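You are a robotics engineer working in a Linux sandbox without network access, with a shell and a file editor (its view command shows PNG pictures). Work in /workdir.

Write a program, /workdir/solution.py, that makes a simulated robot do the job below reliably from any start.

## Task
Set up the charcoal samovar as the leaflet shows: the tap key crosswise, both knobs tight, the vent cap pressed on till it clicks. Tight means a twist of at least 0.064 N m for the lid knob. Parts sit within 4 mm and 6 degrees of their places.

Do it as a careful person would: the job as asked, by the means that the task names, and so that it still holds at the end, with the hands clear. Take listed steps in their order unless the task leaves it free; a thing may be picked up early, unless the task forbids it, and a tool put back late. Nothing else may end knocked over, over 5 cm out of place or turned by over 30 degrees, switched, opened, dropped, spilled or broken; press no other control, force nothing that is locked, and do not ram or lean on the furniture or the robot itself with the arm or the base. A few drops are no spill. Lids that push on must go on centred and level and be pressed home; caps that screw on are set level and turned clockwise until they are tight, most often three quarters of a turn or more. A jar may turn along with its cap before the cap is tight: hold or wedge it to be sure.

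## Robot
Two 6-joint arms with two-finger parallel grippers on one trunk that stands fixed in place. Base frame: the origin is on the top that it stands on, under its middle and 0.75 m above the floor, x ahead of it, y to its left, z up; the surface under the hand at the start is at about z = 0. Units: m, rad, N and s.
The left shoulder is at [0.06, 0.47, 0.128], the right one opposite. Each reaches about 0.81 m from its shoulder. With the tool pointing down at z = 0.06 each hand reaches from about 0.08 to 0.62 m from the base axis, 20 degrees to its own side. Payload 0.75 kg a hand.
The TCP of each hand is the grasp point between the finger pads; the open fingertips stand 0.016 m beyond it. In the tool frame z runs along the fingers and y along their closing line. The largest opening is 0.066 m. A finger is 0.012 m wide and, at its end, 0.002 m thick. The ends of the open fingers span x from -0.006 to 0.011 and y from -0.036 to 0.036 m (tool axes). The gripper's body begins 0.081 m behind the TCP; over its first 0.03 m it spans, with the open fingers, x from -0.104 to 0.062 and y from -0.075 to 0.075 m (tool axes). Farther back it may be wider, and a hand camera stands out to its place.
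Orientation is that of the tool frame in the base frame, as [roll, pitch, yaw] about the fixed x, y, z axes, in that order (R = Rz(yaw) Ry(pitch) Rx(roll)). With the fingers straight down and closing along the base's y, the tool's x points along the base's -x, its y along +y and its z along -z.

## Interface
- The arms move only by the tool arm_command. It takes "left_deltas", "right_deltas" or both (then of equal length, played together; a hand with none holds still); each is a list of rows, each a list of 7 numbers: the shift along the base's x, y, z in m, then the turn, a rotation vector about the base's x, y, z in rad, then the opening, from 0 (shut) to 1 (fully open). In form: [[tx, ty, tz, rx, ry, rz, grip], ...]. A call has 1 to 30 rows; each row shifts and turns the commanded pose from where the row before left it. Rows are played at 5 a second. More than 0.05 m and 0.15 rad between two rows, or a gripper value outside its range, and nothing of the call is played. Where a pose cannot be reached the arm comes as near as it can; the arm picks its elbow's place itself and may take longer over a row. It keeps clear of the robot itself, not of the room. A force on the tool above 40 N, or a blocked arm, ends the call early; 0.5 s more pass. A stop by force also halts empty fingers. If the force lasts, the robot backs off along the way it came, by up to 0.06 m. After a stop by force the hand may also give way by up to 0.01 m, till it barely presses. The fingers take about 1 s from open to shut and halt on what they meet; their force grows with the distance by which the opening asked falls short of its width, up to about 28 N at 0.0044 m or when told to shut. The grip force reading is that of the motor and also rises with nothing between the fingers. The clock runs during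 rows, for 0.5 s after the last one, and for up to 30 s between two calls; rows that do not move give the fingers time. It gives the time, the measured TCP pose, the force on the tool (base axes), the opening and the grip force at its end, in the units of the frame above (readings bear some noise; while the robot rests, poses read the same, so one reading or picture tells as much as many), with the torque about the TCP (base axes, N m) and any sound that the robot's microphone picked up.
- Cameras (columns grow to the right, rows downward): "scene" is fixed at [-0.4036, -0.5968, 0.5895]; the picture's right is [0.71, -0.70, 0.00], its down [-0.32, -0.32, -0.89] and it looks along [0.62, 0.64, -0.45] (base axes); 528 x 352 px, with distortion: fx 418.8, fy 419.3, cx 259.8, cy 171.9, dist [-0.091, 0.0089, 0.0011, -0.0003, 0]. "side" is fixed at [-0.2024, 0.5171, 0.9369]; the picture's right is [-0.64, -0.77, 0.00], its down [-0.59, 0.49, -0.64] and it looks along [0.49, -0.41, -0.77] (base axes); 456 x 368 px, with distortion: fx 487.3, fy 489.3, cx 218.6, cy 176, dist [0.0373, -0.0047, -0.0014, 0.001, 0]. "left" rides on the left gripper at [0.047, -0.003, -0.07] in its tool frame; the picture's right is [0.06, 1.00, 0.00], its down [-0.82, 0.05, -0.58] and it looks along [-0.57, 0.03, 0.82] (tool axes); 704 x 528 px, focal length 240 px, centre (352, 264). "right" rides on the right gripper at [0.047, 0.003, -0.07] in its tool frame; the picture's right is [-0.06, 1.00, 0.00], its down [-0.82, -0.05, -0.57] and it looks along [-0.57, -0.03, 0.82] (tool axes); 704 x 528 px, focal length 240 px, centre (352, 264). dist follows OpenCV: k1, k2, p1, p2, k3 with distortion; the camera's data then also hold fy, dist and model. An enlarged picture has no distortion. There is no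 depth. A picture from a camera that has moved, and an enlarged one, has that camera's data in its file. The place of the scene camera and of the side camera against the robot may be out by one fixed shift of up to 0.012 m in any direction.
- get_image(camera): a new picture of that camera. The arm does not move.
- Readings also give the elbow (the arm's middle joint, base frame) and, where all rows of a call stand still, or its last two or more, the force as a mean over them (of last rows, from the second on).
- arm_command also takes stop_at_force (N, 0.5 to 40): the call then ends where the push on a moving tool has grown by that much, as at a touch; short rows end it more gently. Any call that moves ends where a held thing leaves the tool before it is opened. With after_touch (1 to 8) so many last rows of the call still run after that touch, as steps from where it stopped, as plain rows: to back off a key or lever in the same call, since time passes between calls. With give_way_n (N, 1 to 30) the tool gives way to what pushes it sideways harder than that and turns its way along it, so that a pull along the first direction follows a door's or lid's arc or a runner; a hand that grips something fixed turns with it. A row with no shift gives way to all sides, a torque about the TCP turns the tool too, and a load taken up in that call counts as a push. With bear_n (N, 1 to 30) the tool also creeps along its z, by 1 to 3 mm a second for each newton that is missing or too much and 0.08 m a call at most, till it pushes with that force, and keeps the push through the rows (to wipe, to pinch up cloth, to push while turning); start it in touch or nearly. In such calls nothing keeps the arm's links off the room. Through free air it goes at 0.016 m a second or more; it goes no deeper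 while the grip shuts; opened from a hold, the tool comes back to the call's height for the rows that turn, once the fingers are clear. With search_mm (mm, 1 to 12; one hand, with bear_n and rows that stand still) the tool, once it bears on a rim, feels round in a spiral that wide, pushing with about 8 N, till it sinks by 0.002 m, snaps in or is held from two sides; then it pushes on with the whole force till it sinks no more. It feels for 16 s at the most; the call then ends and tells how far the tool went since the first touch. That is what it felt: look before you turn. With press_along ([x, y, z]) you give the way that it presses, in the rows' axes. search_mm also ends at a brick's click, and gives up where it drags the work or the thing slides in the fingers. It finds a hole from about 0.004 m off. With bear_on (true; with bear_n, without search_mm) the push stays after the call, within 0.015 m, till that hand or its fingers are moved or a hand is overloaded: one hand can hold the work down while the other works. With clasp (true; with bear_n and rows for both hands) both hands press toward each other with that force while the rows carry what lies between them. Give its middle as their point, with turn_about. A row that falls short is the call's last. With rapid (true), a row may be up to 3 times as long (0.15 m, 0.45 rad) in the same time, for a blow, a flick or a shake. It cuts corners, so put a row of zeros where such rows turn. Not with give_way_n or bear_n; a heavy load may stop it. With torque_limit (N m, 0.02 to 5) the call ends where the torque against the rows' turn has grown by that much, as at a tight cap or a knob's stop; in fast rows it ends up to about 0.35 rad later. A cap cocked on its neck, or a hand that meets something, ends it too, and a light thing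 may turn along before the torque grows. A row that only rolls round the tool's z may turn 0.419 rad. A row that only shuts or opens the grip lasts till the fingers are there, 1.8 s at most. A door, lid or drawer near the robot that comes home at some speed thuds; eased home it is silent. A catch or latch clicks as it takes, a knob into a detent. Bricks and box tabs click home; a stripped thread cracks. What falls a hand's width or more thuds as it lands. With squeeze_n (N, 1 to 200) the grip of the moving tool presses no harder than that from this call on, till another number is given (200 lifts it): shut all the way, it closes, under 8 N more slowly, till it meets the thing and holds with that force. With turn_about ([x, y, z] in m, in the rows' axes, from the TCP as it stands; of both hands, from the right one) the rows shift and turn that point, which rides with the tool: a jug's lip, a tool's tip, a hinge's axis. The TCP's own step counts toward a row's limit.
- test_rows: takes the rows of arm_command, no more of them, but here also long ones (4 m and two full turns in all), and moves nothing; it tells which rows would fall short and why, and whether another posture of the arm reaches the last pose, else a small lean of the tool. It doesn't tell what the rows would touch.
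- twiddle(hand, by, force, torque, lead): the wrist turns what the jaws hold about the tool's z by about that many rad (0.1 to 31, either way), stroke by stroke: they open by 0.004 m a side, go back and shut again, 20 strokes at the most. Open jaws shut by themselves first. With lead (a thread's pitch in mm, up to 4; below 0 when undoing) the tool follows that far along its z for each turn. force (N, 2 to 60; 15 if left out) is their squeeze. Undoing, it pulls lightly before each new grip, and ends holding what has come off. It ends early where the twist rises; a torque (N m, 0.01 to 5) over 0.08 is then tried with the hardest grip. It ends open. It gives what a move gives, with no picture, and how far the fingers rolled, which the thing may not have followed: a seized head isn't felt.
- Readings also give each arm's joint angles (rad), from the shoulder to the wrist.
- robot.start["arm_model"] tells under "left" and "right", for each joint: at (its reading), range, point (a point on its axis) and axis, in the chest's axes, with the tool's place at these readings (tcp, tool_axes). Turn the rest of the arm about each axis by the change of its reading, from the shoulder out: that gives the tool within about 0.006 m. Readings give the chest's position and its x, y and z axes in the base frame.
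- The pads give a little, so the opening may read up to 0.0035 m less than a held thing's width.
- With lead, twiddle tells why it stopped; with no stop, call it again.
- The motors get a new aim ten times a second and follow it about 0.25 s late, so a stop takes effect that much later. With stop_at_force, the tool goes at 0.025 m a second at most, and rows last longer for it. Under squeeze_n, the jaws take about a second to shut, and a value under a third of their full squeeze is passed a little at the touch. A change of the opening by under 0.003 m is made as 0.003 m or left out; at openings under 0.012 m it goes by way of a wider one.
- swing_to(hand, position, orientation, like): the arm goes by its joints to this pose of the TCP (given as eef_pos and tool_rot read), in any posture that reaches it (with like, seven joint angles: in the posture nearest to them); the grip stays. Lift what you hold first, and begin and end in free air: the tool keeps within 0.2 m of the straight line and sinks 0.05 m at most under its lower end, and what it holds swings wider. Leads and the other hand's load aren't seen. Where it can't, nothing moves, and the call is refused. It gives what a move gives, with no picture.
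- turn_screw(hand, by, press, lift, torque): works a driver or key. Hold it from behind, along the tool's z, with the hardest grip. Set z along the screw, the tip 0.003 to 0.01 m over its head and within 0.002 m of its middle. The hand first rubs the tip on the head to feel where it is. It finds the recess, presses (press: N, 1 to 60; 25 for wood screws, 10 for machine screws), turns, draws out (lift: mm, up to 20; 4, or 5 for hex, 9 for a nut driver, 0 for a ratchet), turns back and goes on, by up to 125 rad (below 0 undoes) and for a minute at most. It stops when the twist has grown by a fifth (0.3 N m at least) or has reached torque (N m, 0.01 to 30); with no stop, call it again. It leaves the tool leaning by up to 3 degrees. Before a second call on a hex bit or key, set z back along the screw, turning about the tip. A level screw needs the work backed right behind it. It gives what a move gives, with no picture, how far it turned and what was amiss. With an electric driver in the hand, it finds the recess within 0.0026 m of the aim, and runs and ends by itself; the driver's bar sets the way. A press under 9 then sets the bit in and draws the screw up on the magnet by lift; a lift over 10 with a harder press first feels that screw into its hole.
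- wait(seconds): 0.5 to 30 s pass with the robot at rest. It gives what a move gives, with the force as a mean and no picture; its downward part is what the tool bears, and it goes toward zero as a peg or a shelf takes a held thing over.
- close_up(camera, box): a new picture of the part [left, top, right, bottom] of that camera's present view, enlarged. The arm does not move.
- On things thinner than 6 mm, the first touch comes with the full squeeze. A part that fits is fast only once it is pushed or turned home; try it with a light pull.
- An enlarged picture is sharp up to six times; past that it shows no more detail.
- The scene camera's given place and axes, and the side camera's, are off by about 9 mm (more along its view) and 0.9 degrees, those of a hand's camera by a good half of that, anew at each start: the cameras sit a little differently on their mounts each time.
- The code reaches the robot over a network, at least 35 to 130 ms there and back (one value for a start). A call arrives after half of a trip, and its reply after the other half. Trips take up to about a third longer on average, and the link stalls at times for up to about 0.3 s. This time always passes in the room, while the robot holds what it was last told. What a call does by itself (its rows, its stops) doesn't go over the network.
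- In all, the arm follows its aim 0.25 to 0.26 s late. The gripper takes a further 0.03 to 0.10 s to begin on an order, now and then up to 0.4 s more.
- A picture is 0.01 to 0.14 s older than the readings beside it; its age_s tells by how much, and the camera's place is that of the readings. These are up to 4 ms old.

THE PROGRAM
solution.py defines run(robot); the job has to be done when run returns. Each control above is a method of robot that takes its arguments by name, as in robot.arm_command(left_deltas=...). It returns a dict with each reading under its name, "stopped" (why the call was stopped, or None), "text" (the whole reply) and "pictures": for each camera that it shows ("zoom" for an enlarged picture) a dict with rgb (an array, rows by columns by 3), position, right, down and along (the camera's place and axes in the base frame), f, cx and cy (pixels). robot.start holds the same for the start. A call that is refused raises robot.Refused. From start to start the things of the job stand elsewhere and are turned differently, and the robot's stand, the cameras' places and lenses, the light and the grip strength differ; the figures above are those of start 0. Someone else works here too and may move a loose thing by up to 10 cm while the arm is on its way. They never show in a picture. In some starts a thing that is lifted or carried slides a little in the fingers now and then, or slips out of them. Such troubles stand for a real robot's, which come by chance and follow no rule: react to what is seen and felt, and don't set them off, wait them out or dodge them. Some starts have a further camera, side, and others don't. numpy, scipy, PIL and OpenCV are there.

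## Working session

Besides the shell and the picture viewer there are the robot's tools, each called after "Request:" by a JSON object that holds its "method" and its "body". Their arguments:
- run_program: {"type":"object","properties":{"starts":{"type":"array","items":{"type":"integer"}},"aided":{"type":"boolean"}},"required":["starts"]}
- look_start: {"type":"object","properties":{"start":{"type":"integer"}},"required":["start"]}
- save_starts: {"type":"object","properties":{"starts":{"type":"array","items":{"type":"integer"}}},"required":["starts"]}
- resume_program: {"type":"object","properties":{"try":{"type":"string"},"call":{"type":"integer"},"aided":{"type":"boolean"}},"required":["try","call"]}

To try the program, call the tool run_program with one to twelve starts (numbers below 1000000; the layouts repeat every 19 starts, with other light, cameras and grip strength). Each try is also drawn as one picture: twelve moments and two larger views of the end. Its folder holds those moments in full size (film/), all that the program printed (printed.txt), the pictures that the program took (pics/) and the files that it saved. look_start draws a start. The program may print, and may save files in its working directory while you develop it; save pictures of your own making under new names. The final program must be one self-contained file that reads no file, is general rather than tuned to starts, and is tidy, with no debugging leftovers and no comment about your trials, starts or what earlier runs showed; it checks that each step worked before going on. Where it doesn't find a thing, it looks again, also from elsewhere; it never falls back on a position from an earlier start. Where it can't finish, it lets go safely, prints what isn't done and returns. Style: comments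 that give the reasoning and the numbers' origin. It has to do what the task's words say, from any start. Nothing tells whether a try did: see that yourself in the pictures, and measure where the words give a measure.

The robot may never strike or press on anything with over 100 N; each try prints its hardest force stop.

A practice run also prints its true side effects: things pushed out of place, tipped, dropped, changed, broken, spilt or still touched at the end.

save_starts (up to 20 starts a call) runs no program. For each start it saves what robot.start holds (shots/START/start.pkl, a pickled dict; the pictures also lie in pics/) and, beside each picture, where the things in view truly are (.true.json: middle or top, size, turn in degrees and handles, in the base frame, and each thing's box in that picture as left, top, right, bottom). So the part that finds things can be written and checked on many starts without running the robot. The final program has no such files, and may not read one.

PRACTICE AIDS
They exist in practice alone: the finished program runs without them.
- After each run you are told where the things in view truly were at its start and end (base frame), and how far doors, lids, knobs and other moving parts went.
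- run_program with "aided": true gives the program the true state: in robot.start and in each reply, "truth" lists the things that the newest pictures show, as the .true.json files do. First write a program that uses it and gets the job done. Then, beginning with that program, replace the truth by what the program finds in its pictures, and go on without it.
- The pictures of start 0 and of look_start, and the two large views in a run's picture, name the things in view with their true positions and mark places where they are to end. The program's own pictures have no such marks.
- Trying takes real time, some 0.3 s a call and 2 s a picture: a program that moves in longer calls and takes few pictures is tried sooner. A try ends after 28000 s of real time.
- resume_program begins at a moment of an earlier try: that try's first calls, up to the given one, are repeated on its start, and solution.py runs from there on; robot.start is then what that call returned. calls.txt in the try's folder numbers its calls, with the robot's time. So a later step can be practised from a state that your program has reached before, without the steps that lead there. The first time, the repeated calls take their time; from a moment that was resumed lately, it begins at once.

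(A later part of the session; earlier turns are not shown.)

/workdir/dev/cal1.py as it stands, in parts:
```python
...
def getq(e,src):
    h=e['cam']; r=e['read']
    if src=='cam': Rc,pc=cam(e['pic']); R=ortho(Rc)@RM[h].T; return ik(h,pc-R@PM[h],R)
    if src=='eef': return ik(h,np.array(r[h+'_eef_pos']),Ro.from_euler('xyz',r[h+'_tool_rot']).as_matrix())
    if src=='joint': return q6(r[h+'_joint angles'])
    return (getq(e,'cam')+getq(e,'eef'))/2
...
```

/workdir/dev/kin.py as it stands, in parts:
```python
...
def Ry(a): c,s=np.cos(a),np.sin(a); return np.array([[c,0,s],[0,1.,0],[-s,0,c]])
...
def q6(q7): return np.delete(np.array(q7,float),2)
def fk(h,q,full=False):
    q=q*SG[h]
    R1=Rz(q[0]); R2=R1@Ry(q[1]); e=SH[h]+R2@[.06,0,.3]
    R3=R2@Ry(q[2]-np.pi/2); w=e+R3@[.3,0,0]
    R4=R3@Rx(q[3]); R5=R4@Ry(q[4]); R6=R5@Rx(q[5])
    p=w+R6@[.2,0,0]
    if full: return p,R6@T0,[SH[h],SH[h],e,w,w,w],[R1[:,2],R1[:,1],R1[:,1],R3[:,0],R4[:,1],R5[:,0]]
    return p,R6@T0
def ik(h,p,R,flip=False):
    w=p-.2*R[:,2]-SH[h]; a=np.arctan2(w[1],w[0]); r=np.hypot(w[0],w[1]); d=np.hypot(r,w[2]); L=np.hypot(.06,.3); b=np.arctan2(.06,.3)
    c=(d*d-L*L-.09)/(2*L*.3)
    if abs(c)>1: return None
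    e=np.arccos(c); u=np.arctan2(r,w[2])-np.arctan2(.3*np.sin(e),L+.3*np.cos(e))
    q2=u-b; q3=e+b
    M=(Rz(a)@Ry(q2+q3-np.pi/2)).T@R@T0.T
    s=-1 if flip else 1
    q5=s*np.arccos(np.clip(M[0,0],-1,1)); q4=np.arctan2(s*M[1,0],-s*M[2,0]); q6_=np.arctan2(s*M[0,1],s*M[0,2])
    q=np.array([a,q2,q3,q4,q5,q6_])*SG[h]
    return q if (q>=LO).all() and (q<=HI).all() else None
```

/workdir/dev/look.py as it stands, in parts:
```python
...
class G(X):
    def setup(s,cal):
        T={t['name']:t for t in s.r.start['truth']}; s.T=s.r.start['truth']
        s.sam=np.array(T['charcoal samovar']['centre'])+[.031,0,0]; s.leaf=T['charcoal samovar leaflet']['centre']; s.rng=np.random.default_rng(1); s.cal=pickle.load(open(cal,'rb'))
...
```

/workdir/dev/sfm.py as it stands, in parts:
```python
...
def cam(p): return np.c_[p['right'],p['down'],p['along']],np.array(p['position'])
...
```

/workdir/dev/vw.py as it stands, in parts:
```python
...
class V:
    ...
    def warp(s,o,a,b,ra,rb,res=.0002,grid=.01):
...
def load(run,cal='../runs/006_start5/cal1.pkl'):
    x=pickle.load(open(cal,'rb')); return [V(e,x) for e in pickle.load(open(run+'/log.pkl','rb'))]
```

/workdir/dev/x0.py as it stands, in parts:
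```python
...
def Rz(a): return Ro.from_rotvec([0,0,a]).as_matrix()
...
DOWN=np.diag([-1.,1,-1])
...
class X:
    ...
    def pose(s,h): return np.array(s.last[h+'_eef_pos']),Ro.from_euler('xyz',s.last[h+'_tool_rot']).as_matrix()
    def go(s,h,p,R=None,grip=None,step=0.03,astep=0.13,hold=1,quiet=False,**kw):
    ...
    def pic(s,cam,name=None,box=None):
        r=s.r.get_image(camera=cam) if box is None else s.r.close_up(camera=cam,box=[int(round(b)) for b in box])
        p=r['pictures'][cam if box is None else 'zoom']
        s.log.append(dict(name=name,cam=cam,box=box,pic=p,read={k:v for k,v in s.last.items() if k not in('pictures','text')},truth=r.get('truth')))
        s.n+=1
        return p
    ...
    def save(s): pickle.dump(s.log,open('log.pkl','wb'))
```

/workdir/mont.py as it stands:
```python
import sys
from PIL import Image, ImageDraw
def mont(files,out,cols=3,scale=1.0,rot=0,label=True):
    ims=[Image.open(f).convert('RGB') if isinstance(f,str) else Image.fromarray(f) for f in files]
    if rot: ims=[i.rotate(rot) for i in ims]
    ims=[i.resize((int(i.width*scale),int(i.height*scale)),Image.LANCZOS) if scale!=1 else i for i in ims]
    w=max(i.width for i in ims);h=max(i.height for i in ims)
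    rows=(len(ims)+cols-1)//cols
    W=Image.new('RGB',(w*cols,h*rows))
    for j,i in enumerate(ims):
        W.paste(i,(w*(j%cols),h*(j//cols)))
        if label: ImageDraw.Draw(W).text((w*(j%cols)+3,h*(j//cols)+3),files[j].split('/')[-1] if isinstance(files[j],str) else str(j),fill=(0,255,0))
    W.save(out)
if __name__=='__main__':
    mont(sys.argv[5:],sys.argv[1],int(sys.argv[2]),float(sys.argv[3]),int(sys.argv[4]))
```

View /workdir/v/a.png

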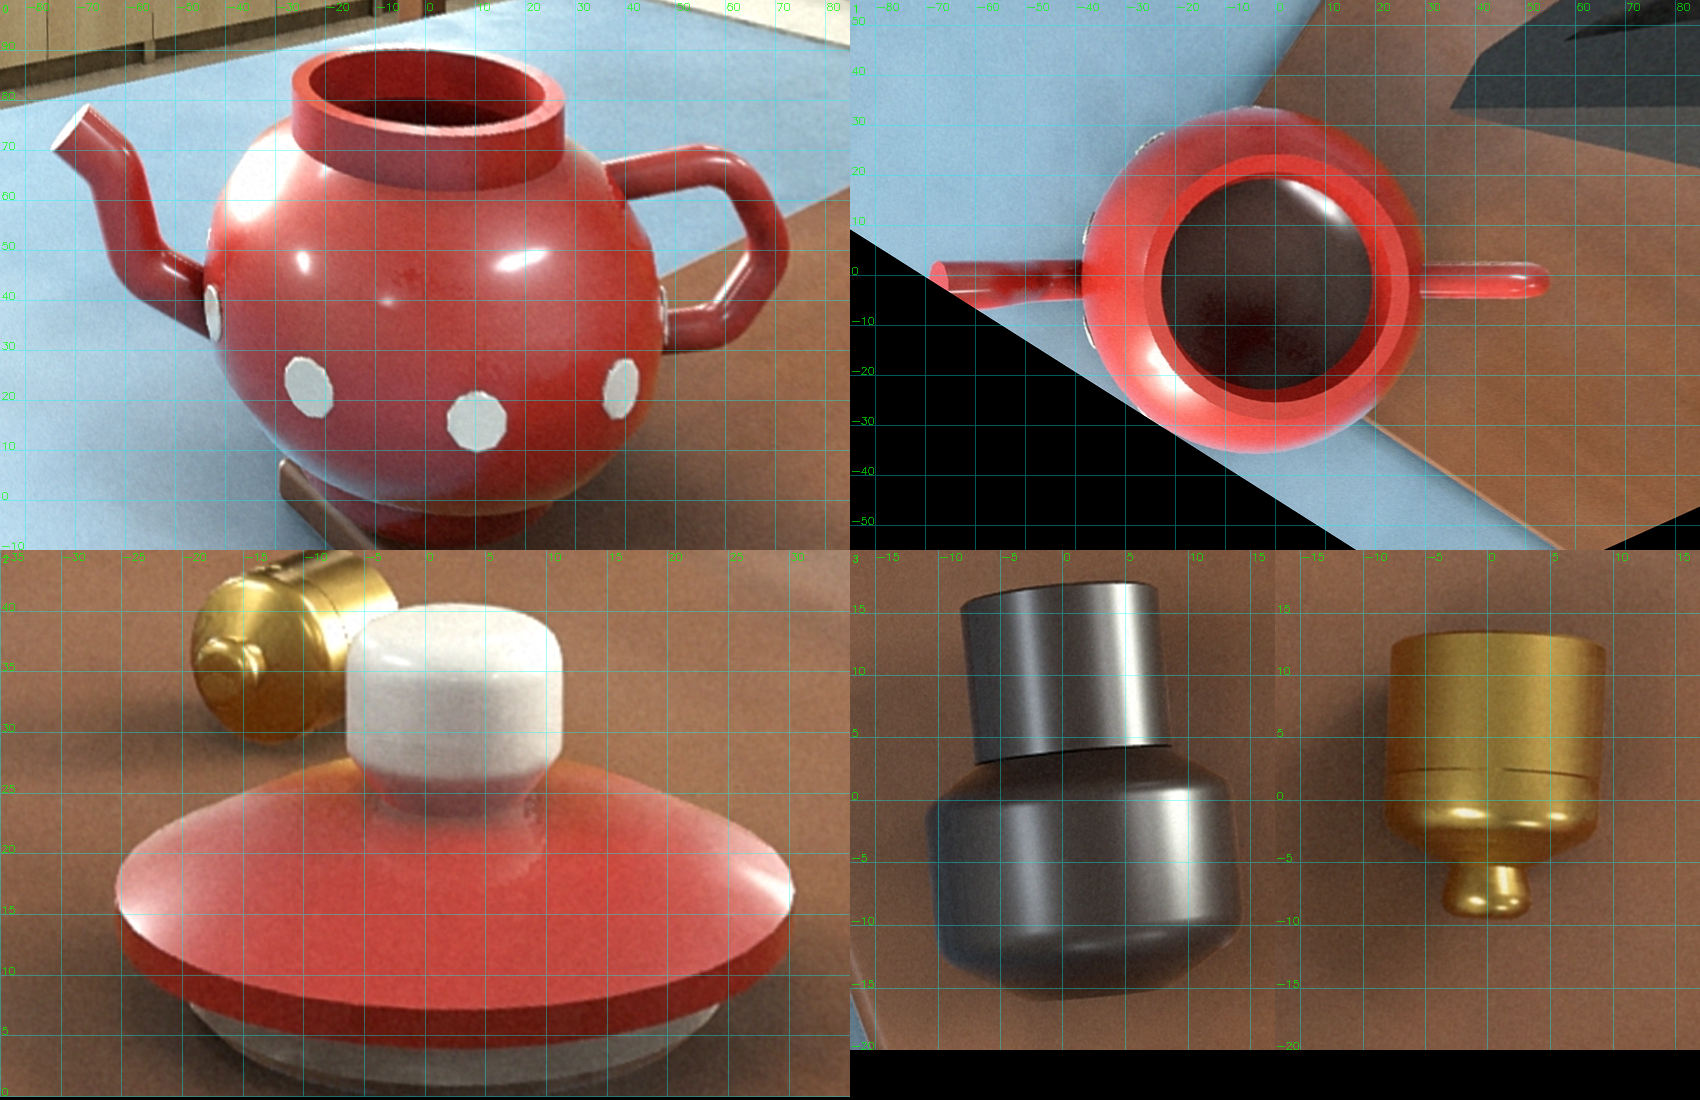

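```bash
cd /workdir
cd dev; python3 - <<'E'
from cal1 import *
import re
for s in range(6):
    r=pickle.load(open(f'../shots/{s}/start.pkl','rb'))
    for h in('left','right'):
        m=r['arm_model'][h]; p,R=fk(h,q6(m['at'])); pc=r['pictures'][h]
        print(h[0],(p-m['tcp']-[0,0,.128])*1e3,(p-r[h+'_eef_pos'])*1e3,R.T@(pc['position']-p)*1e3,Ro.from_matrix(R.T@cam(pc)[0]).as_rotvec()*1e3)
E
cat > /workdir/solution.py <<'E'
import sys; sys.path.insert(0,'/workdir/dev')
from x0 import *
from coll import *
def run(robot):
    x=X(robot); h='right'; out=[]
    def rd():
        p,R=x.pose(h); return ik(h,p,R)
    def goq(q,hold=1,tag='',**kw):
        x.go(h,*fk(h,q),hold=hold,quiet=True,**kw); out.append((tag,q.copy(),rd(),q6(x.last[h+'_joint angles']),x.last[h+'_contact_force'],x.last[h+'_ft_torque'],x.last['time_s']))
    q0=ik(h,np.array([.3,-.2,.3]),Rz(.7)@DOWN)
    goq(q0,3,'init')
    for j in range(6):
        q=q0.copy()
        for d in [.008]*6+[-.008]*12+[.008]*6:
            q[j]+=d*(1 if j<3 else 2); goq(q,0,f'j{j}')
    for k in range(4):
        x.last=robot.wait(seconds=3); out.append(('wait',q.copy(),rd(),q6(x.last[h+'_joint angles']),x.last[h+'_contact_force'],x.last[h+'_ft_torque'],x.last['time_s']))
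    pickle.dump(out,open('out.pkl','wb'))
E
```

```text
l [ 0.174 -0.384 -0.446] [ 0.074 -0.384 -0.346] [ 47.094  -2.778 -70.591] [-492.152 -463.004 1460.432]
r [ 0.205  0.308 -0.401] [ 0.205  0.508 -0.201] [ 46.863   3.123 -70.657] [-471.245 -499.148 1577.076]
l [ 0.14  -0.342 -0.355] [ 0.14  -0.342 -0.355] [ 47.693  -2.777 -70.38 ] [-491.299 -463.108 1458.867]
r [ 0.171  0.332 -0.402] [ 0.271  0.332 -0.502] [ 46.979   2.225 -70.783] [-469.311 -499.61  1575.39 ]
l [ 0.206 -0.346 -0.215] [ 0.006 -0.246 -0.215] [ 47.27   -2.421 -70.192] [-491.467 -461.771 1460.064]
r [ 0.338 -0.036 -0.122] [ 0.238  0.064 -0.222] [ 48.295   3.638 -70.634] [-470.189 -498.367 1576.118]
l [ 0.169 -0.349 -0.526] [ 0.269 -0.449 -0.526] [ 47.096  -2.853 -70.419] [-491.275 -464.019 1458.477]
r [ 0.183  0.387 -0.393] [ 0.283  0.287 -0.393] [ 46.741   2.78  -70.856] [-470.682 -500.77  1574.786]
l [ 0.143 -0.432 -0.466] [-0.057 -0.332 -0.566] [ 47.094  -2.152 -70.492] [-493.45  -461.713 1459.7  ]
r [ 0.184  0.351 -0.333] [ 0.084  0.451 -0.133] [ 48.379   3.026 -70.821] [-472.274 -498.501 1576.489]
l [ 0.158 -0.338 -0.385] [ 0.458 -0.138 -0.385] [ 47.319  -2.324 -70.397] [-493.196 -463.343 1459.029]
r [ 0.249  0.288 -0.364] [ 0.249  0.188 -0.364] [ 47.834   2.916 -70.493] [-472.076 -499.89  1575.328]
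```

Request:
{"method": "run_program", "body": {"starts": [5]}}

```text
start 5: the program ran to its end; ended at 135 s after 149 calls; force stops 0; side effects: none; picture: runs/008_start5/film.png
truly, at the start (base frame, m): tap key middle [0.23, 0.1, 0.041], turned -90.0 degrees; ring lid middle [0.385, 0.197, 0.023], turned -90.0 degrees; samovar crown middle [0.247, 0.253, 0.028], turned 134.0 degrees; small teapot middle [0.459, -0.309, 0.046], turned 124.0 degrees; small teapot lid middle [0.271, -0.252, 0.024], turned -46.0 degrees; lid knob middle [0.093, -0.189, 0.013], turned -136.0 degrees; lid knob middle [0.199, -0.188, 0.02], turned -32.0 degrees; steam vent cap middle [0.28, -0.18, 0.016], turned -48.0 degrees; charcoal samovar middle [0.319, -0.025, 0.125], turned -90.0 degrees; tea board middle [0.325, -0.025, 0.017], turned -90.0 degrees; charcoal samovar leaflet middle [0.59, 0.275, 0.133], turned -90.0 degrees
truly, at the end (base frame, m): tap key middle [0.23, 0.1, 0.041], turned -90.0 degrees; ring lid middle [0.385, 0.197, 0.023], turned -90.0 degrees; samovar crown middle [0.247, 0.253, 0.028], turned 134.0 degrees; small teapot middle [0.459, -0.309, 0.046], turned 124.0 degrees; small teapot lid middle [0.271, -0.252, 0.024], turned -46.0 degrees; lid knob middle [0.093, -0.189, 0.013], turned -136.0 degrees; lid knob middle [0.199, -0.188, 0.02], turned -32.0 degrees; steam vent cap middle [0.28, -0.18, 0.016], turned -48.0 degrees; charcoal samovar middle [0.319, -0.025, 0.125], turned -90.0 degrees; tea board middle [0.325, -0.025, 0.017], turned -90.0 degrees; charcoal samovar leaflet middle [0.59, 0.275, 0.133], turned -90.0 degrees
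```

```bash
cd /workdir/dev; python3 - <<'E'
from cal1 import *
import cv2
from mont import mont
E
python3 - <<'E'
import pickle,numpy as np
np.set_printoptions(precision=1,suppress=True,linewidth=220)
o=pickle.load(open('/workdir/runs/008_start5/out.pkl','rb')); q0=o[0][1]
print('init',(o[0][2]-q0)*1e3)
for j in range(6):
    s=[a for a in o if a[0]==f'j{j}']
    print(j,'cmd ',np.array([a[1][j]-q0[j] for a in s])*1e3); print('  err ',np.array([a[2][j]-a[1][j] for a in s])*1e3); print('  jerr',np.array([a[3][j]-a[1][j] for a in s])*1e3)
for a in o[-5:]: print(a[0],(a[2]-a[1])*1e3,(a[3]-a[1])*1e3,a[4],a[5],a[6])
E
```

```text
init [ -0.9  23.7 -11.4   4.5   6.3   3.6]
0 cmd  [  8.  16.  24.  32.  40.  48.  40.  32.  24.  16.   8.   0.  -8. -16. -24. -32. -40. -48. -40. -32. -24. -16.  -8.   0.]
  err  [ -8.   -9.2  -7.6  -8.1  -7.8  -8.6  -3.4  -2.7  -3.6  -4.9  -3.4  -4.1  -5.5  -6.7  -1.4  -6.5  -1.3  -7.8  -8.1  -5.7 -10.2  -7.4 -11.   -6.2]
  jerr [ -7.2  -8.2  -8.2  -9.2  -8.2  -9.2  -3.2  -3.2  -4.2  -5.2  -4.2  -3.2  -5.2  -6.2  -1.2  -6.2  -1.2  -7.2  -8.2  -6.2 -10.2  -8.2 -12.2  -4.2]
1 cmd  [  8.  16.  24.  32.  40.  48.  40.  32.  24.  16.   8.   0.  -8. -16. -24. -32. -40. -48. -40. -32. -24. -16.  -8.   0.]
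  err  [  4.8  -3.2  -5.7 -12.3 -11.9  -9.5  -0.6   7.4  15.4  22.   24.   27.   24.9  30.3  27.1  24.1  24.   26.9  17.4   9.8   1.7  -6.1  -7.2 -10.7]
  jerr [  7.5  -0.5  -3.5  -9.5 -10.5  -8.5   1.5   9.5  15.5  23.5  26.5  29.5  26.5  32.5  28.5  26.5  25.5  28.5  20.5  12.5   4.5  -3.5  -6.5  -9.5]
2 cmd  [  8.  16.  24.  32.  40.  48.  40.  32.  24.  16.   8.   0.  -8. -16. -24. -32. -40. -48. -40. -32. -24. -16.  -8.   0.]
  err  [ -4.   -8.1 -14.8 -12.3 -10.1  -6.9   0.9   0.9   5.2  -0.6   5.    1.8   9.    3.5   4.7   1.5   3.8   4.7  -2.6  -7.  -10.3  -9.2 -11.8 -14.8]
  jerr [ -5.  -9. -14. -13. -13.  -8.  -0.  -1.   3.  -1.   4.   1.   6.   2.   3.  -0.   3.   6.  -2.  -7. -10. -11. -13. -14.]
3 cmd  [ 16.  32.  48.  64.  80.  96.  80.  64.  48.  32.  16.   0. -16. -32. -48. -64. -80. -96. -80. -64. -48. -32. -16.   0.]
  err  [ 9.2  7.8  6.6  8.3  5.1  7.8 14.2 15.7 17.1 13.3 17.9 18.  19.4 15.5 14.7 12.5 17.7 11.8  8.5  8.1  8.1  6.8  5.4  6.2]
  jerr [ 8.  6.  6.  8.  6.  7. 14. 16. 17. 13. 19. 17. 19. 16. 15. 13. 17. 12. 10.  8.  8.  6.  6.  5.]
4 cmd  [ 16.  32.  48.  64.  80.  96.  80.  64.  48.  32.  16.   0. -16. -32. -48. -64. -80. -96. -80. -64. -48. -32. -16.   0.]
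  err  [ 4.  -1.5  1.2 -2.5  0.6  0.4  9.  11.6 13.4 11.9 12.5 12.7 12.2 13.7 10.3  8.6  4.5 12.6 -2.9  4.6  1.3 -4.7 -0.2 -6.2]
  jerr [ 3.9 -1.1  3.9 -2.1 -0.1  0.9  7.9 11.9 11.9 12.9 10.9 11.9 11.9 11.9 10.9  8.9  5.9 11.9 -3.1  3.9 -0.1 -5.1  0.9 -4.1]
5 cmd  [ 16.  32.  48.  64.  80.  96.  80.  64.  48.  32.  16.  -0. -16. -32. -48. -64. -80. -96. -80. -64. -48. -32. -16.  -0.]
  err  [-6.8 -8.4 -8.7 -5.6 -6.4 -6.1  2.9  4.7  6.7  1.8  3.6  7.8 -3.9 -2.4  1.3  3.9  3.   2.4 -8.7 -9.1 -8.9 -7.8 -7.6 -8. ]
  jerr [ -8.2  -8.2 -10.2  -7.2  -8.2  -8.2   0.8   4.8   4.8   1.8   1.8   5.8  -4.2  -4.2  -0.2   3.8   0.8   0.8 -10.2 -10.2 -10.2  -7.2  -8.2 -10.2]
j5 [-5.8  2.7 -6.   9.4  6.2 -8. ] [ -6.2   2.5  -6.    9.    4.9 -10.2] [0.0, -1.1, -2.0] [0.12, 0.0, 0.05] 120.7
wait [-5.4  2.8 -6.5  9.4  6.6 -7.6] [-6.2  2.5 -6.   9.   4.9 -8.2] [-0.4, -0.9, -1.2] [0.07, -0.02, 0.04] 124.4
wait [-5.4  2.8 -6.5  9.4  6.6 -7.6] [-4.2  2.5 -6.   9.   4.9 -8.2] [0.4, -0.6, -1.2] [0.07, 0.0, 0.01] 128.0
wait [-5.   2.8 -6.6  9.4  6.6 -7.2] [-4.2  2.5 -6.   9.   4.9 -8.2] [0.0, -0.5, -1.4] [0.08, 0.03, 0.03] 131.6
wait [-5.   2.9 -7.   9.4  6.9 -7.2] [-4.2  2.5 -6.   9.   4.9 -8.2] [-0.5, -0.6, 0.3] [0.06, 0.01, 0.01] 135.2
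```

```bash
cd /workdir/dev; sed -i 's/\[\.06,0,\.3\]/[.05955,0,.3]/; s/np.hypot(.06,.3)/np.hypot(.05955,.3)/; s/np.arctan2(.06,.3)/np.arctan2(.05955,.3)/' kin.py; python3 - <<'E'
import pickle,numpy as np
from kin import *
np.set_printoptions(precision=2,suppress=True,linewidth=220)
r=pickle.load(open(f'../shots/0/start.pkl','rb'))
for h in('left','right'):
    m=r['arm_model'][h]; P=np.array(m['point']); print(np.linalg.norm(P[3]-P[1])*1e3,np.linalg.norm(P[5]-P[3])*1e3,np.linalg.norm(P[5]-m['tcp'])*1e3,(fk(h,q6(m['at']))[0]-m['tcp']-[0,0,.128])*1e3)
o=pickle.load(open('/workdir/runs/008_start5/out.pkl','rb'))
T=[];E=[]
for a in o:
    p,R,J,A=fk('right',a[2],True); T.append([A[j]@(np.cross(p-J[j],a[4])+a[5]) for j in range(6)]); E.append(a[2]-a[1])
T=np.array(T);E=np.array(E)
for j in range(6):
    c=np.polyfit(E[:,j],T[:,j],1); print(j,c,-c[1]/c[0]*1e3,np.std(T[:,j]-np.polyval(c,E[:,j])),T[:,j].min(),T[:,j].max())
import matplotlib
E
```

```text
305.8603929900045 300.0102664909986 199.8120616979866 [-0.03 -0.02 -0.27]
305.9189435128201 299.9706985690436 199.71374514539554 [-0.09 -0.03 -0.36]
0 [22.12  0.1 ] -4.702095848452634 0.21534976245042117 -0.5633840195600014 0.4940490556820655
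1 [42.97 -0.1 ] 2.338414612369681 0.576866393830409 -1.5464921372898273 2.151680494036809
2 [234.97   1.01] -4.301812526548411 1.1514121752831203 -3.347379504890251 3.4092534563798718
3 [18.79 -0.22] 11.480366423807164 0.11149703529633725 -0.3299874087671792 0.34100405136873624
4 [94.96 -0.57] 6.005401556543315 0.7587868808592358 -2.3415091745753203 1.8642940596229574
5 [3.95 0.01] -2.3492855436446773 0.033636067880574085 -0.09075657583747954 0.08033360277423585Traceback (most recent call last):
  File "<stdin>", line 14, in <module>
ModuleNotFoundError: No module named 'matplotlib'
```

```bash
cd /workdir/dev; sed -i 's/\[\.2,0,0\]/[.1997,0,0]/; s/p-\.2\*R/p-.1997*R/' kin.py; sed -i 's/def ik(h,p,R,flip=False):/def ik(h,p,R,flip=False,lim=True):/; s/return q if (q>=LO)/return q if not lim or (q>=LO)/' kin.py; sed -i 's/return ik(h,pc-R@PM\[h\],R)/return ik(h,pc-R@PM[h],R,lim=False)/' cal1.py; python3 cal1.py ../runs/006_start5 | head -3; cat > ../solution.py <<'E'
import sys; sys.path.insert(0,'/workdir/dev')
from look import *
def run(robot):
    x=G(robot); x.setup('/workdir/runs/006_start5/cal1.pkl')
    try:
        x.go('right',[.25,-.25,.40],Rz(90*D)@Ry(-60*D)@DOWN,quiet=True,hold=2)
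        for R,g in((DOWN,1),(Rz(-90*D)@DOWN,1),(Rz(-90*D)@DOWN,0),(Rz(-180*D+.01)@DOWN,1)):
            x.go('left',[.25,.13,.30],R,g,quiet=True,hold=6)
            x.pic('right','hand',[352-130,264-130,352+130,264+65])
            x.pic('right','hand',[352-59,264-90,352+59,264-2])
            x.pic('left','own')
        r=robot.swing_to(hand='left',position=[.25,.3,.3],orientation=[np.pi,0,np.pi]); print(r['text'])
    finally: x.save()
E
```

```text
start5 cam 19219 med 0.25684905706359906 cost 905.739468427404 [0. 0. 0. 0.]
    off [ 1.158  0.183  0.042 -3.619 -2.104 -3.988] mount [-0.296 -0.104  0.   ] [-2.997  2.606 -4.601]
    off [-0.015  0.087  0.054  0.813 -2.907  0.761] mount [ 0.246  0.091 -0.   ] [ 3.692 -2.589 -2.821]
```

Request:
{"method": "run_program", "body": {"starts": [5], "aided": true}}

```text
start 5: the program ran to its end; ended at 22 s after 18 calls; force stops 0; side effects: none; picture: runs/009_start5/film.png
truly, at the start (base frame, m): tap key middle [0.23, 0.1, 0.041], turned -90.0 degrees; ring lid middle [0.385, 0.197, 0.023], turned -90.0 degrees; samovar crown middle [0.247, 0.253, 0.028], turned 134.0 degrees; small teapot middle [0.459, -0.309, 0.046], turned 124.0 degrees; small teapot lid middle [0.271, -0.252, 0.024], turned -46.0 degrees; lid knob middle [0.093, -0.189, 0.013], turned -136.0 degrees; lid knob middle [0.199, -0.188, 0.02], turned -32.0 degrees; steam vent cap middle [0.28, -0.18, 0.016], turned -48.0 degrees; charcoal samovar middle [0.319, -0.025, 0.125], turned -90.0 degrees; tea board middle [0.325, -0.025, 0.017], turned -90.0 degrees; charcoal samovar leaflet middle [0.59, 0.275, 0.133], turned -90.0 degrees
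truly, at the end (base frame, m): tap key middle [0.23, 0.1, 0.041], turned -90.0 degrees; ring lid middle [0.385, 0.197, 0.023], turned -90.0 degrees; samovar crown middle [0.247, 0.253, 0.028], turned 134.0 degrees; small teapot middle [0.459, -0.309, 0.046], turned 124.0 degrees; small teapot lid middle [0.271, -0.252, 0.024], turned -46.0 degrees; lid knob middle [0.093, -0.189, 0.013], turned -136.0 degrees; lid knob middle [0.199, -0.188, 0.02], turned -32.0 degrees; steam vent cap middle [0.28, -0.18, 0.016], turned -48.0 degrees; charcoal samovar leaflet middle [0.59, 0.275, 0.133], turned -90.0 degrees; charcoal samovar middle [0.319, -0.025, 0.125], turned -90.0 degrees; tea board middle [0.325, -0.025, 0.017], turned -90.0 degrees
time_s: 22.3
left_eef_pos: [0.2519, 0.2959, 0.294]
left_tool_rot: [3.124, -0.022, 3.133]
left_contact_force: [5.9, -7.5, 5.2]
left_ft_torque: [-0.05, 0.01, -0.06]
left_finger_gap: 0.0659
left_grasp_force: 0.2
left_joint angles: [0.735, -0.29, 0.0, 1.655, 0.002, 1.805, 0.726]
left_elbow: [0.0389, 0.4891, 0.4329]
right_eef_pos: [0.2504, -0.2509, 0.4037]
right_tool_rot: [3.116, 1.049, -1.585]
right_contact_force: [0.4, 1.1, -0.3]
right_ft_torque: [-0.04, -0.04, -0.1]
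right_finger_gap: 0.0659
right_grasp_force: 0.0
right_joint angles: [0.234, -0.494, 0.0, 1.784, 1.011, 1.529, -1.206]
right_elbow: [-0.0271, -0.4909, 0.42]
chest position: [0.0001, -0.0, 0.128]
chest axes: [[1.0, 0.0, 0.0], [0.0, 1.0, 0.0], [0.0, 0.0, 1.0]]
```

```bash
cd /workdir/dev; python3 - <<'E'
from vw import *
Vs=load('../runs/009_start5')
ims=[]
for k,ax in ((0,0),(3,1),(6,1)):
    p,R=Vs[k+2].tool
    ims.append(Vs[k].warp(p,R[:,ax],-R[:,2],(-.12,.12),(-.03,.27),.00045))
mont(ims,'../v/a.png',3)
E
cd ..; python3 mont.py v/b.png 3 .7 0 $(ls runs/009_start5/pics/*.png | tail -n +5 | head -9)
```

```text
(no output)
```

View /workdir/v/a.png

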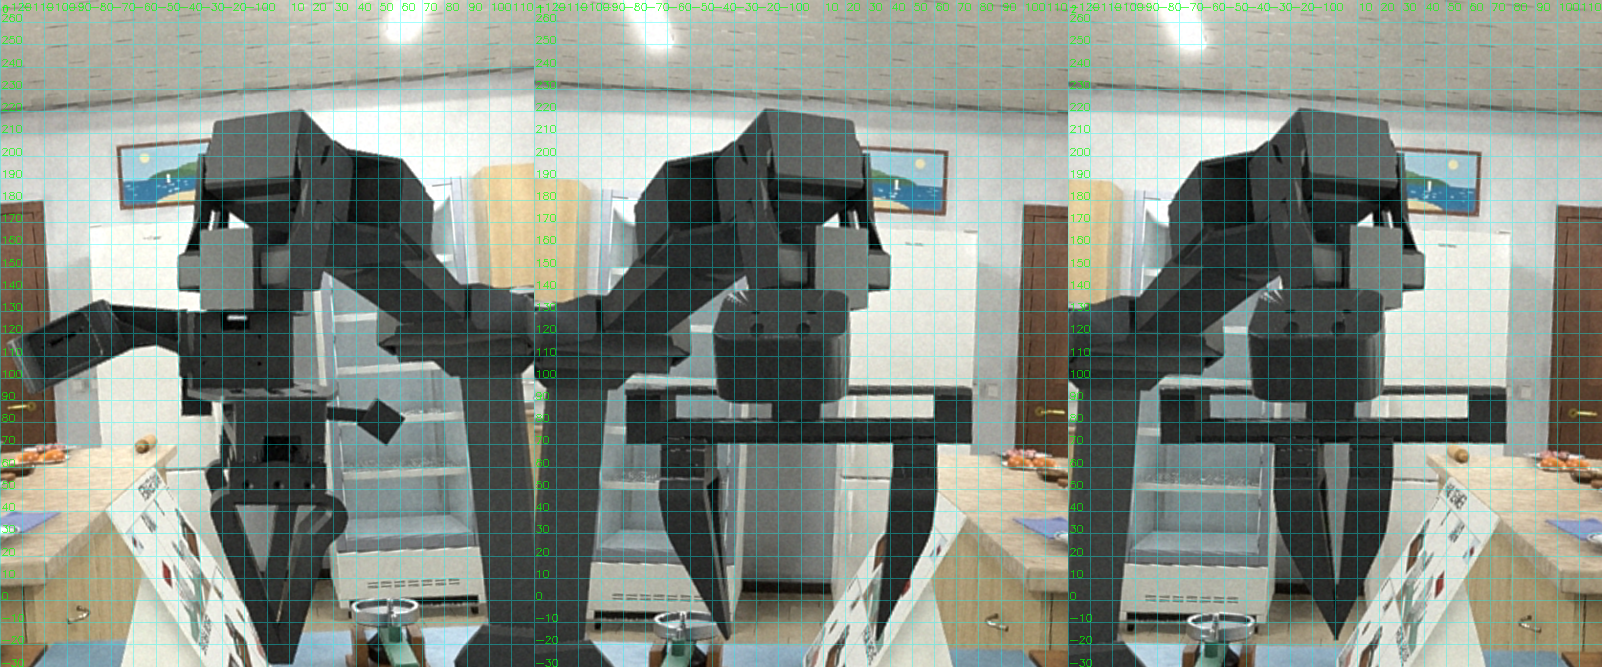

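```bash
cd /workdir/dev; python3 - <<'E'
from vw import *
Vs=load('../runs/009_start5')
ims=[]
def g(im): return (255*(im/255.)**.6).astype(np.uint8)
p,R=Vs[2].tool
for k,ax,off in ((0,0,-.034),(3,1,0),(6,1,0)):
    p,R=Vs[k+2].tool
    ims.append(g(Vs[k+1].warp(p+R[:,1]*off,R[:,ax],-R[:,2],(-.04,.04) if k!=3 else (-.065,.015),(-.025,.06),.00015,.005)))
ims+=[g(Vs[5].rgb[100:,90:620]),g(Vs[8].rgb[100:,90:620])]
mont(ims,'../v/a.png',3)
E
```

```text
(no output)
```

View /workdir/v/a.png

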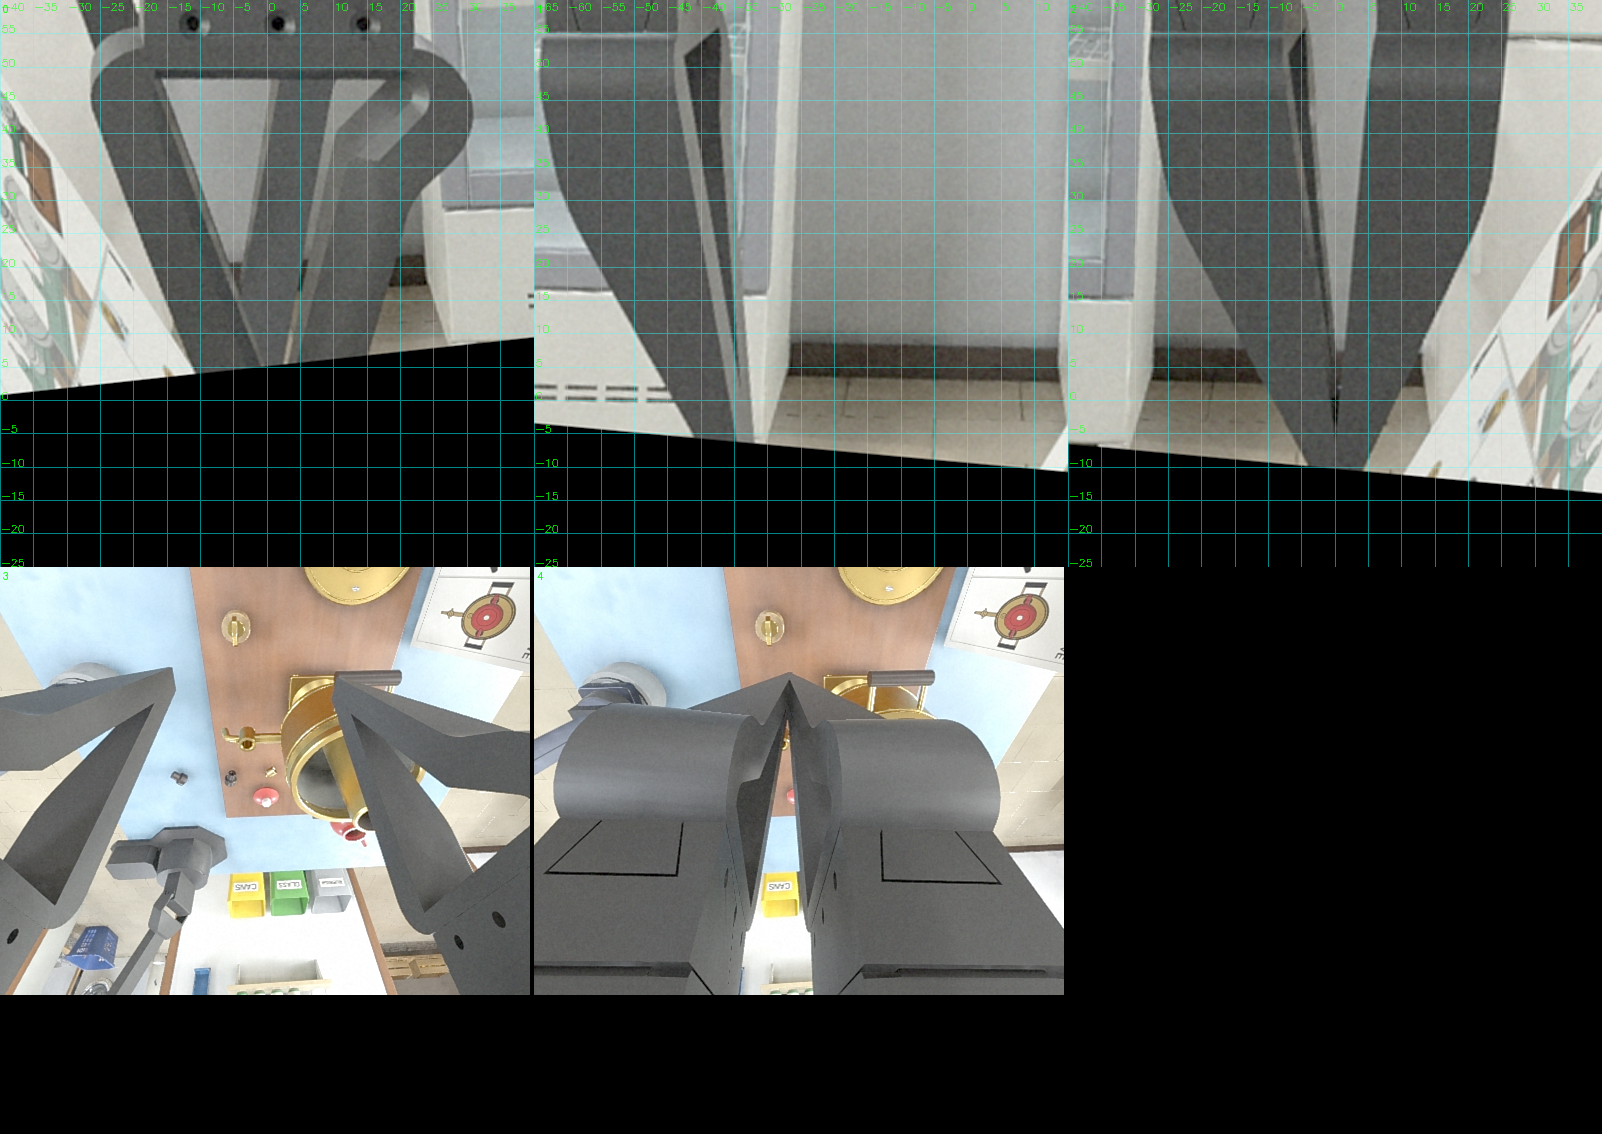

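```bash
cd /workdir
mkdir -p src; cat > src/a_arm.py <<'E'
import itertools

import cv2
import numpy as np
from scipy.optimize import least_squares
from scipy.spatial import ConvexHull
from scipy.spatial.transform import Rotation

MM = 1e-3
DEG = np.pi / 180
UP = np.array([0.0, 0.0, 1.0])
DOWN = np.diag([-1.0, 1.0, -1.0, 1.0])  # fingers straight down, closing along y
FULL_GAP = 0.066


class Trouble(Exception):
    """A step went wrong in a way that a fresh look and another try may mend."""


# ---------------------------------------------------------------- poses (4 x 4 matrices)

def shift(*p):
    T = np.eye(4)
    T[:3, 3] = p if len(p) == 3 else p[0]
    return T


def turn(vector):
    T = np.eye(4)
    T[:3, :3] = Rotation.from_rotvec(vector).as_matrix()
    return T


def about(axis, angle):
    """The turn about the x, y or z axis (0, 1, 2); many angles give many poses."""
    angle = np.asarray(angle, float)
    T = np.zeros(angle.shape + (4, 4))
    i, j = (axis + 1) % 3, (axis + 2) % 3
    T[..., axis, axis] = T[..., 3, 3] = 1
    T[..., i, i] = T[..., j, j] = np.cos(angle)
    T[..., j, i], T[..., i, j] = np.sin(angle), -np.sin(angle)
    return T


def inv(T):
    return np.linalg.inv(T)


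def apply(T, points):
    return np.asarray(points, float) @ T[:3, :3].T + T[:3, 3]


def unit(v):
    return v / np.maximum(np.linalg.norm(v, axis=-1, keepdims=True), 1e-12)


def wrap(angle):
    return (angle + np.pi) % (2 * np.pi) - np.pi


def between(A, B):
    """The shift and the rotation vector that take pose A to pose B, in base axes."""
    rotation = Rotation.from_matrix(B[..., :3, :3] @ np.swapaxes(A[..., :3, :3], -1, -2))
    return np.concatenate([B[..., :3, 3] - A[..., :3, 3], rotation.as_rotvec()], -1)


def moved(T, step):
    """The converse of between."""
    return shift(T[:3, 3] + step[:3]) @ turn(step[3:]) @ shift(-T[:3, 3]) @ T


def aligning(a, b):
    """The shortest turn that takes direction a to direction b."""
    axis = np.cross(a, b)
    if np.linalg.norm(axis) < 1e-9:
        axis = np.cross(a, [0.6, 0.8, 0.01])
    return turn(unit(axis) * np.arccos(np.clip(unit(a) @ unit(b), -1, 1)))


def tilt_of(T):
    return np.arccos(np.clip(T[2, 2], -1, 1))


def yaw_of(T):
    return np.arctan2(T[1, 0] - T[0, 1], T[0, 0] + T[1, 1])


# ---------------------------------------------------------------- one arm

class Arm:
    """Kinematics of one arm, as its motors read (nominal) and as it truly stands (tool)."""

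    # Half the width of the band in which a joint's friction holds it against its motor (rad),
    # measured by stepping each joint's aim to and fro.
    STICTION = np.array([2.5, 16, 7, 4.5, 5.5, 4.5]) * 1e-3
    # The hand cameras' stated places in the tool frame, with more digits than the data sheet's.
    CAMERA = {"left": shift(0.0473, -0.0028, -0.0700) @ turn([-0.4908, -0.4618, 1.4599]),
              "right": shift(0.0473, 0.0030, -0.0704) @ turn([-0.4695, -0.4983, 1.5747])}

    def __init__(self, name, start):
        self.name = name
        model = start["arm_model"][name]
        joints = [0, 1, 3, 4, 5, 6]  # the third of the seven listed joints is rigid
        point, at = np.array(model["point"]), np.array(model["at"])
        # One arm is the other's mirror image: its waist and both rolls count the other way.
        mirror = np.sign(model["axis"][0][2])
        self.signs = np.array([mirror, 1, 1, mirror, 1, mirror])
        self.shoulder = point[1] + start["chest position"]
        upper = point[3] - point[1]
        self.upper = np.linalg.norm(upper)
        self.crank = np.arccos(upper[2] / self.upper) - at[1]
        self.fore = np.linalg.norm(point[5] - point[3])
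        self.hand = np.linalg.norm(model["tcp"] - point[5])
        # Stay off the stops, and off the straight elbow and wrist, where a pose no longer
        # tells the joints where to go.
        self.low, self.high = (np.array(model["range"])[joints] + [0.05, -0.05]).T
        self.low[2], self.low[4] = self.crank + 0.2, 0.2
        self.errors = np.zeros(17)
        self.read(start)
        self.aim = self.q.copy()   # the joint angles that the motors are told
        self.slack = np.zeros(6)   # where each aim lies in its friction band, -1 to 1
        self.opening = 1.0
        self.held = None

    def chain(self, q):
        """Frames of the elbow, the wrist and the tool for one or many sets of joint angles."""
        q = np.moveaxis(np.asarray(q), -1, 0)
        elbow = (shift(self.shoulder) @ about(2, q[0]) @ about(1, q[1] + self.crank)
                 @ shift(0, 0, self.upper))
        wrist = elbow @ about(1, q[2] - self.crank) @ shift(0, 0, self.fore) @ about(2, q[3])
        return elbow, wrist, wrist @ about(1, q[4]) @ about(2, q[5]) @ shift(0, 0, self.hand)

    def nominal(self, q):
        return self.chain(q)[2]

    def base(self, errors):
        return (shift(self.shoulder + errors[12:15]) @ turn([*errors[15:17], 0])
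                @ shift(-self.shoulder))

    def tool(self, q=None, errors=None):
        """The true tool pose. errors: 6 joint zeros, 6 of the camera's mount, 5 of the base."""
        errors = self.errors if errors is None else errors
        return self.base(errors) @ self.nominal((self.q if q is None else q) + errors[:6])

    def mount(self, errors=None):
        errors = self.errors if errors is None else errors
        return moved(self.CAMERA[self.name], errors[6:12])

    def solve(self, T):
        """Joint angles for one or many true tool poses; NaN where out of reach."""
        T = inv(self.base(self.errors)) @ T
        x, y, z = np.moveaxis(T[..., :3, 3] - self.hand * T[..., :3, 2] - self.shoulder, -1, 0)
        waist, out = np.arctan2(y, x), np.hypot(x, y)
        cosine = (out ** 2 + z ** 2 - self.upper ** 2 - self.fore ** 2) / (2 * self.upper * self.fore)
        bend = np.arccos(np.clip(cosine, -1, 1))
        lean = np.arctan2(out, z) - np.arctan2(self.fore * np.sin(bend),
                                               self.upper + self.fore * np.cos(bend))
        M = about(1, -lean - bend) @ about(2, -waist) @ T
        q = np.stack([waist, lean - self.crank, bend + self.crank,
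                      np.arctan2(M[..., 1, 2], M[..., 0, 2]), np.arccos(np.clip(M[..., 2, 2], -1, 1)),
                      np.arctan2(M[..., 2, 1], -M[..., 2, 0])], -1) - self.errors[:6]
        return np.where(((q >= self.low) & (q <= self.high)).all(-1, keepdims=True), q, np.nan)

    def jacobian(self, q, tail=np.eye(4)):
        return between(self.nominal(q) @ tail, self.nominal(q + 1e-5 * np.eye(6)) @ tail).T / 1e-5

    def refined(self, q, pose, tail=np.eye(4)):
        """Joint readings come in steps of 1.5 mrad; a reported pose is finer and mends them."""
        weight = np.array([1 / 0.15e-3] * 3 + [1 / 0.4e-3] * 3)
        J = self.jacobian(q, tail) * weight[:, None]
        miss = between(self.nominal(q) @ tail, pose) * weight
        return q + np.linalg.solve(J.T @ J + np.eye(6) / 1e-3 ** 2, J.T @ miss)

    def read(self, reply):
        pose = shift(reply[self.name + "_eef_pos"])
        pose[:3, :3] = Rotation.from_euler("xyz", reply[self.name + "_tool_rot"]).as_matrix()
        self.q = self.refined(np.delete(reply[self.name + "_joint angles"], 2) * self.signs, pose)
        self.gap = reply[self.name + "_finger_gap"]
E
cat > src/b_motion.py <<'E'


# ---------------------------------------------------------------- moving the arms

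class Body:
    """Sends motions to the robot and keeps track of what its motors were told."""

    def __init__(self, robot):
        self.robot = robot
        self.arms = [Arm(name, robot.start) for name in ("left", "right")]
        self.reply = robot.start

    def other(self, arm):
        return self.arms[arm is self.arms[0]]

    def call(self, control, **arguments):
        self.reply = getattr(self.robot, control)(**arguments)
        for arm in self.arms:
            arm.read(self.reply)
        return self.reply

    def sync(self, arm):
        """Tell the arm the pose it stands in, so that its aim is known exactly (in free air)."""
        T = arm.nominal(arm.q)
        arm.aim, arm.slack = arm.q.copy(), np.zeros(6)
        self.call("swing_to", hand=arm.name, position=T[:3, 3].tolist(),
                  orientation=Rotation.from_matrix(T[:3, :3]).as_euler("xyz").tolist(),
                  like=np.insert(arm.q * arm.signs, 2, 0).tolist())

    def play(self, arm, aims, rest=0, **options):
        """Play one row for each set of joint aims, then rest for so many rows."""
        aims = np.vstack([arm.aim, *aims, *[aims[-1]] * rest])
        poses = arm.nominal(aims)
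        rows = np.c_[between(poses[:-1], poses[1:]), np.full(len(aims) - 1, arm.opening)]
        before = arm.q
        for first in range(0, len(rows), 30):
            reply = self.call("arm_command", **{arm.name + "_deltas": rows[first:first + 30].tolist()},
                              **options)
            if reply["stopped"]:
                arm.aim, arm.slack = arm.q.copy(), np.zeros(6)
                return reply["stopped"]
        went = arm.q - before
        arm.slack = np.clip(arm.slack + (aims[-1] - arm.aim - went) / arm.STICTION, -1, 1)
        if len(aims) > 2 + rest:
            last = aims[-1] - aims[max(0, len(aims) - rest - 5)]
            arm.slack = np.where(abs(last) > 2 * arm.STICTION, np.sign(last), arm.slack)
        else:
            arm.slack = np.where(abs(went) > 1.5e-3, np.sign(went), arm.slack)
        arm.aim = aims[-1]
        return None

    def follow(self, arm, path, speed=1.0, rest=0):
        """Go through the joint-space corners of path; speed 1 is 0.15 m/s or 0.65 rad/s."""
        corners = np.vstack([arm.aim, *path])
        dense = np.vstack([np.linspace(a, b, 30, endpoint=False)
                           for a, b in zip(corners, corners[1:])] + [corners[-1]])
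        poses = arm.nominal(dense)
        steps = between(poses[:-1], poses[1:])
        cost = np.max([np.linalg.norm(steps[:, :3], axis=1) / 0.03,
                       np.linalg.norm(steps[:, 3:], axis=1) / 0.13,
                       abs(np.diff(dense, axis=0)).max(1) / 0.15], 0) / speed
        clock = np.r_[0, np.cumsum(cost + 1e-9)]
        ticks = np.linspace(0, clock[-1], int(np.ceil(clock[-1])) + 1)[1:]
        return self.play(arm, np.stack([np.interp(ticks, clock, j) for j in dense.T], 1), rest)

    def nudge(self, arm, step):
        """A small joint step. A joint that turns back first has its friction band to cross."""
        step = np.where(abs(step) > 0.7e-3, step, 0)
        cross = np.where(step != 0, np.sign(step) - arm.slack, 0) * arm.STICTION
        return self.play(arm, [arm.aim + step + cross])
E
cat > dev/devlib.py <<'E'
import glob
for _f in sorted(glob.glob('/workdir/src/*.py')): exec(compile(open(_f).read(),_f,'exec'))
np.set_printoptions(precision=2,suppress=True,linewidth=200)
import pickle,os,sys,time
E
cat > solution.py <<'E'
import sys; sys.path.insert(0,'/workdir/dev')
from devlib import *
def run(robot):
    b=Body(robot); f=open('out.txt','w'); rng=np.random.default_rng(0); log=[]
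    L,R=b.arms
    print(between(R.nominal(R.q),R.nominal(R.solve(R.nominal(R.q))))*1e3,R.crank,R.upper,R.fore,R.hand)
    for a in b.arms: b.sync(a); print(a.name,(a.q-a.aim)*1e3,b.reply['time_s'])
    b.follow(L,[L.solve(shift(.25,.47,.32)@DOWN)])
    a=R
    for k in range(14):
        if k%2: T=shift(rng.uniform(.25,.34),rng.uniform(-.1,-.04),.29)@about(2,rng.uniform(.8,1.2))@about(1,-rng.uniform(.5,.8))@DOWN
        else: T=shift(rng.uniform(.15,.22),rng.uniform(-.3,-.2),.12)@about(2,rng.uniform(0,1.2))@DOWN
        q=a.solve(T); hi=a.solve(shift(.2,-.25,.3)@about(2,1)@DOWN)
        b.follow(a,[hi,q]); print(k,'q',q,'bias',(a.q-a.aim)*1e3,a.slack,file=f)
        for i in range(8):
            st=q-a.q; q0=a.q; a0=a.aim; s0=a.slack; b.nudge(a,st); e=between(T,a.nominal(a.q)); log.append((q,st,a.aim-a0,a.q-q0,s0,a.q-a.aim))
            print('   ',e[:3]*1e3,e[3:]/DEG,(a.q-q)*1e3,(a.q-a.aim)*1e3,file=f)
    pickle.dump(log,open('log.pkl','wb'))
E
```

```text
(no output)
```

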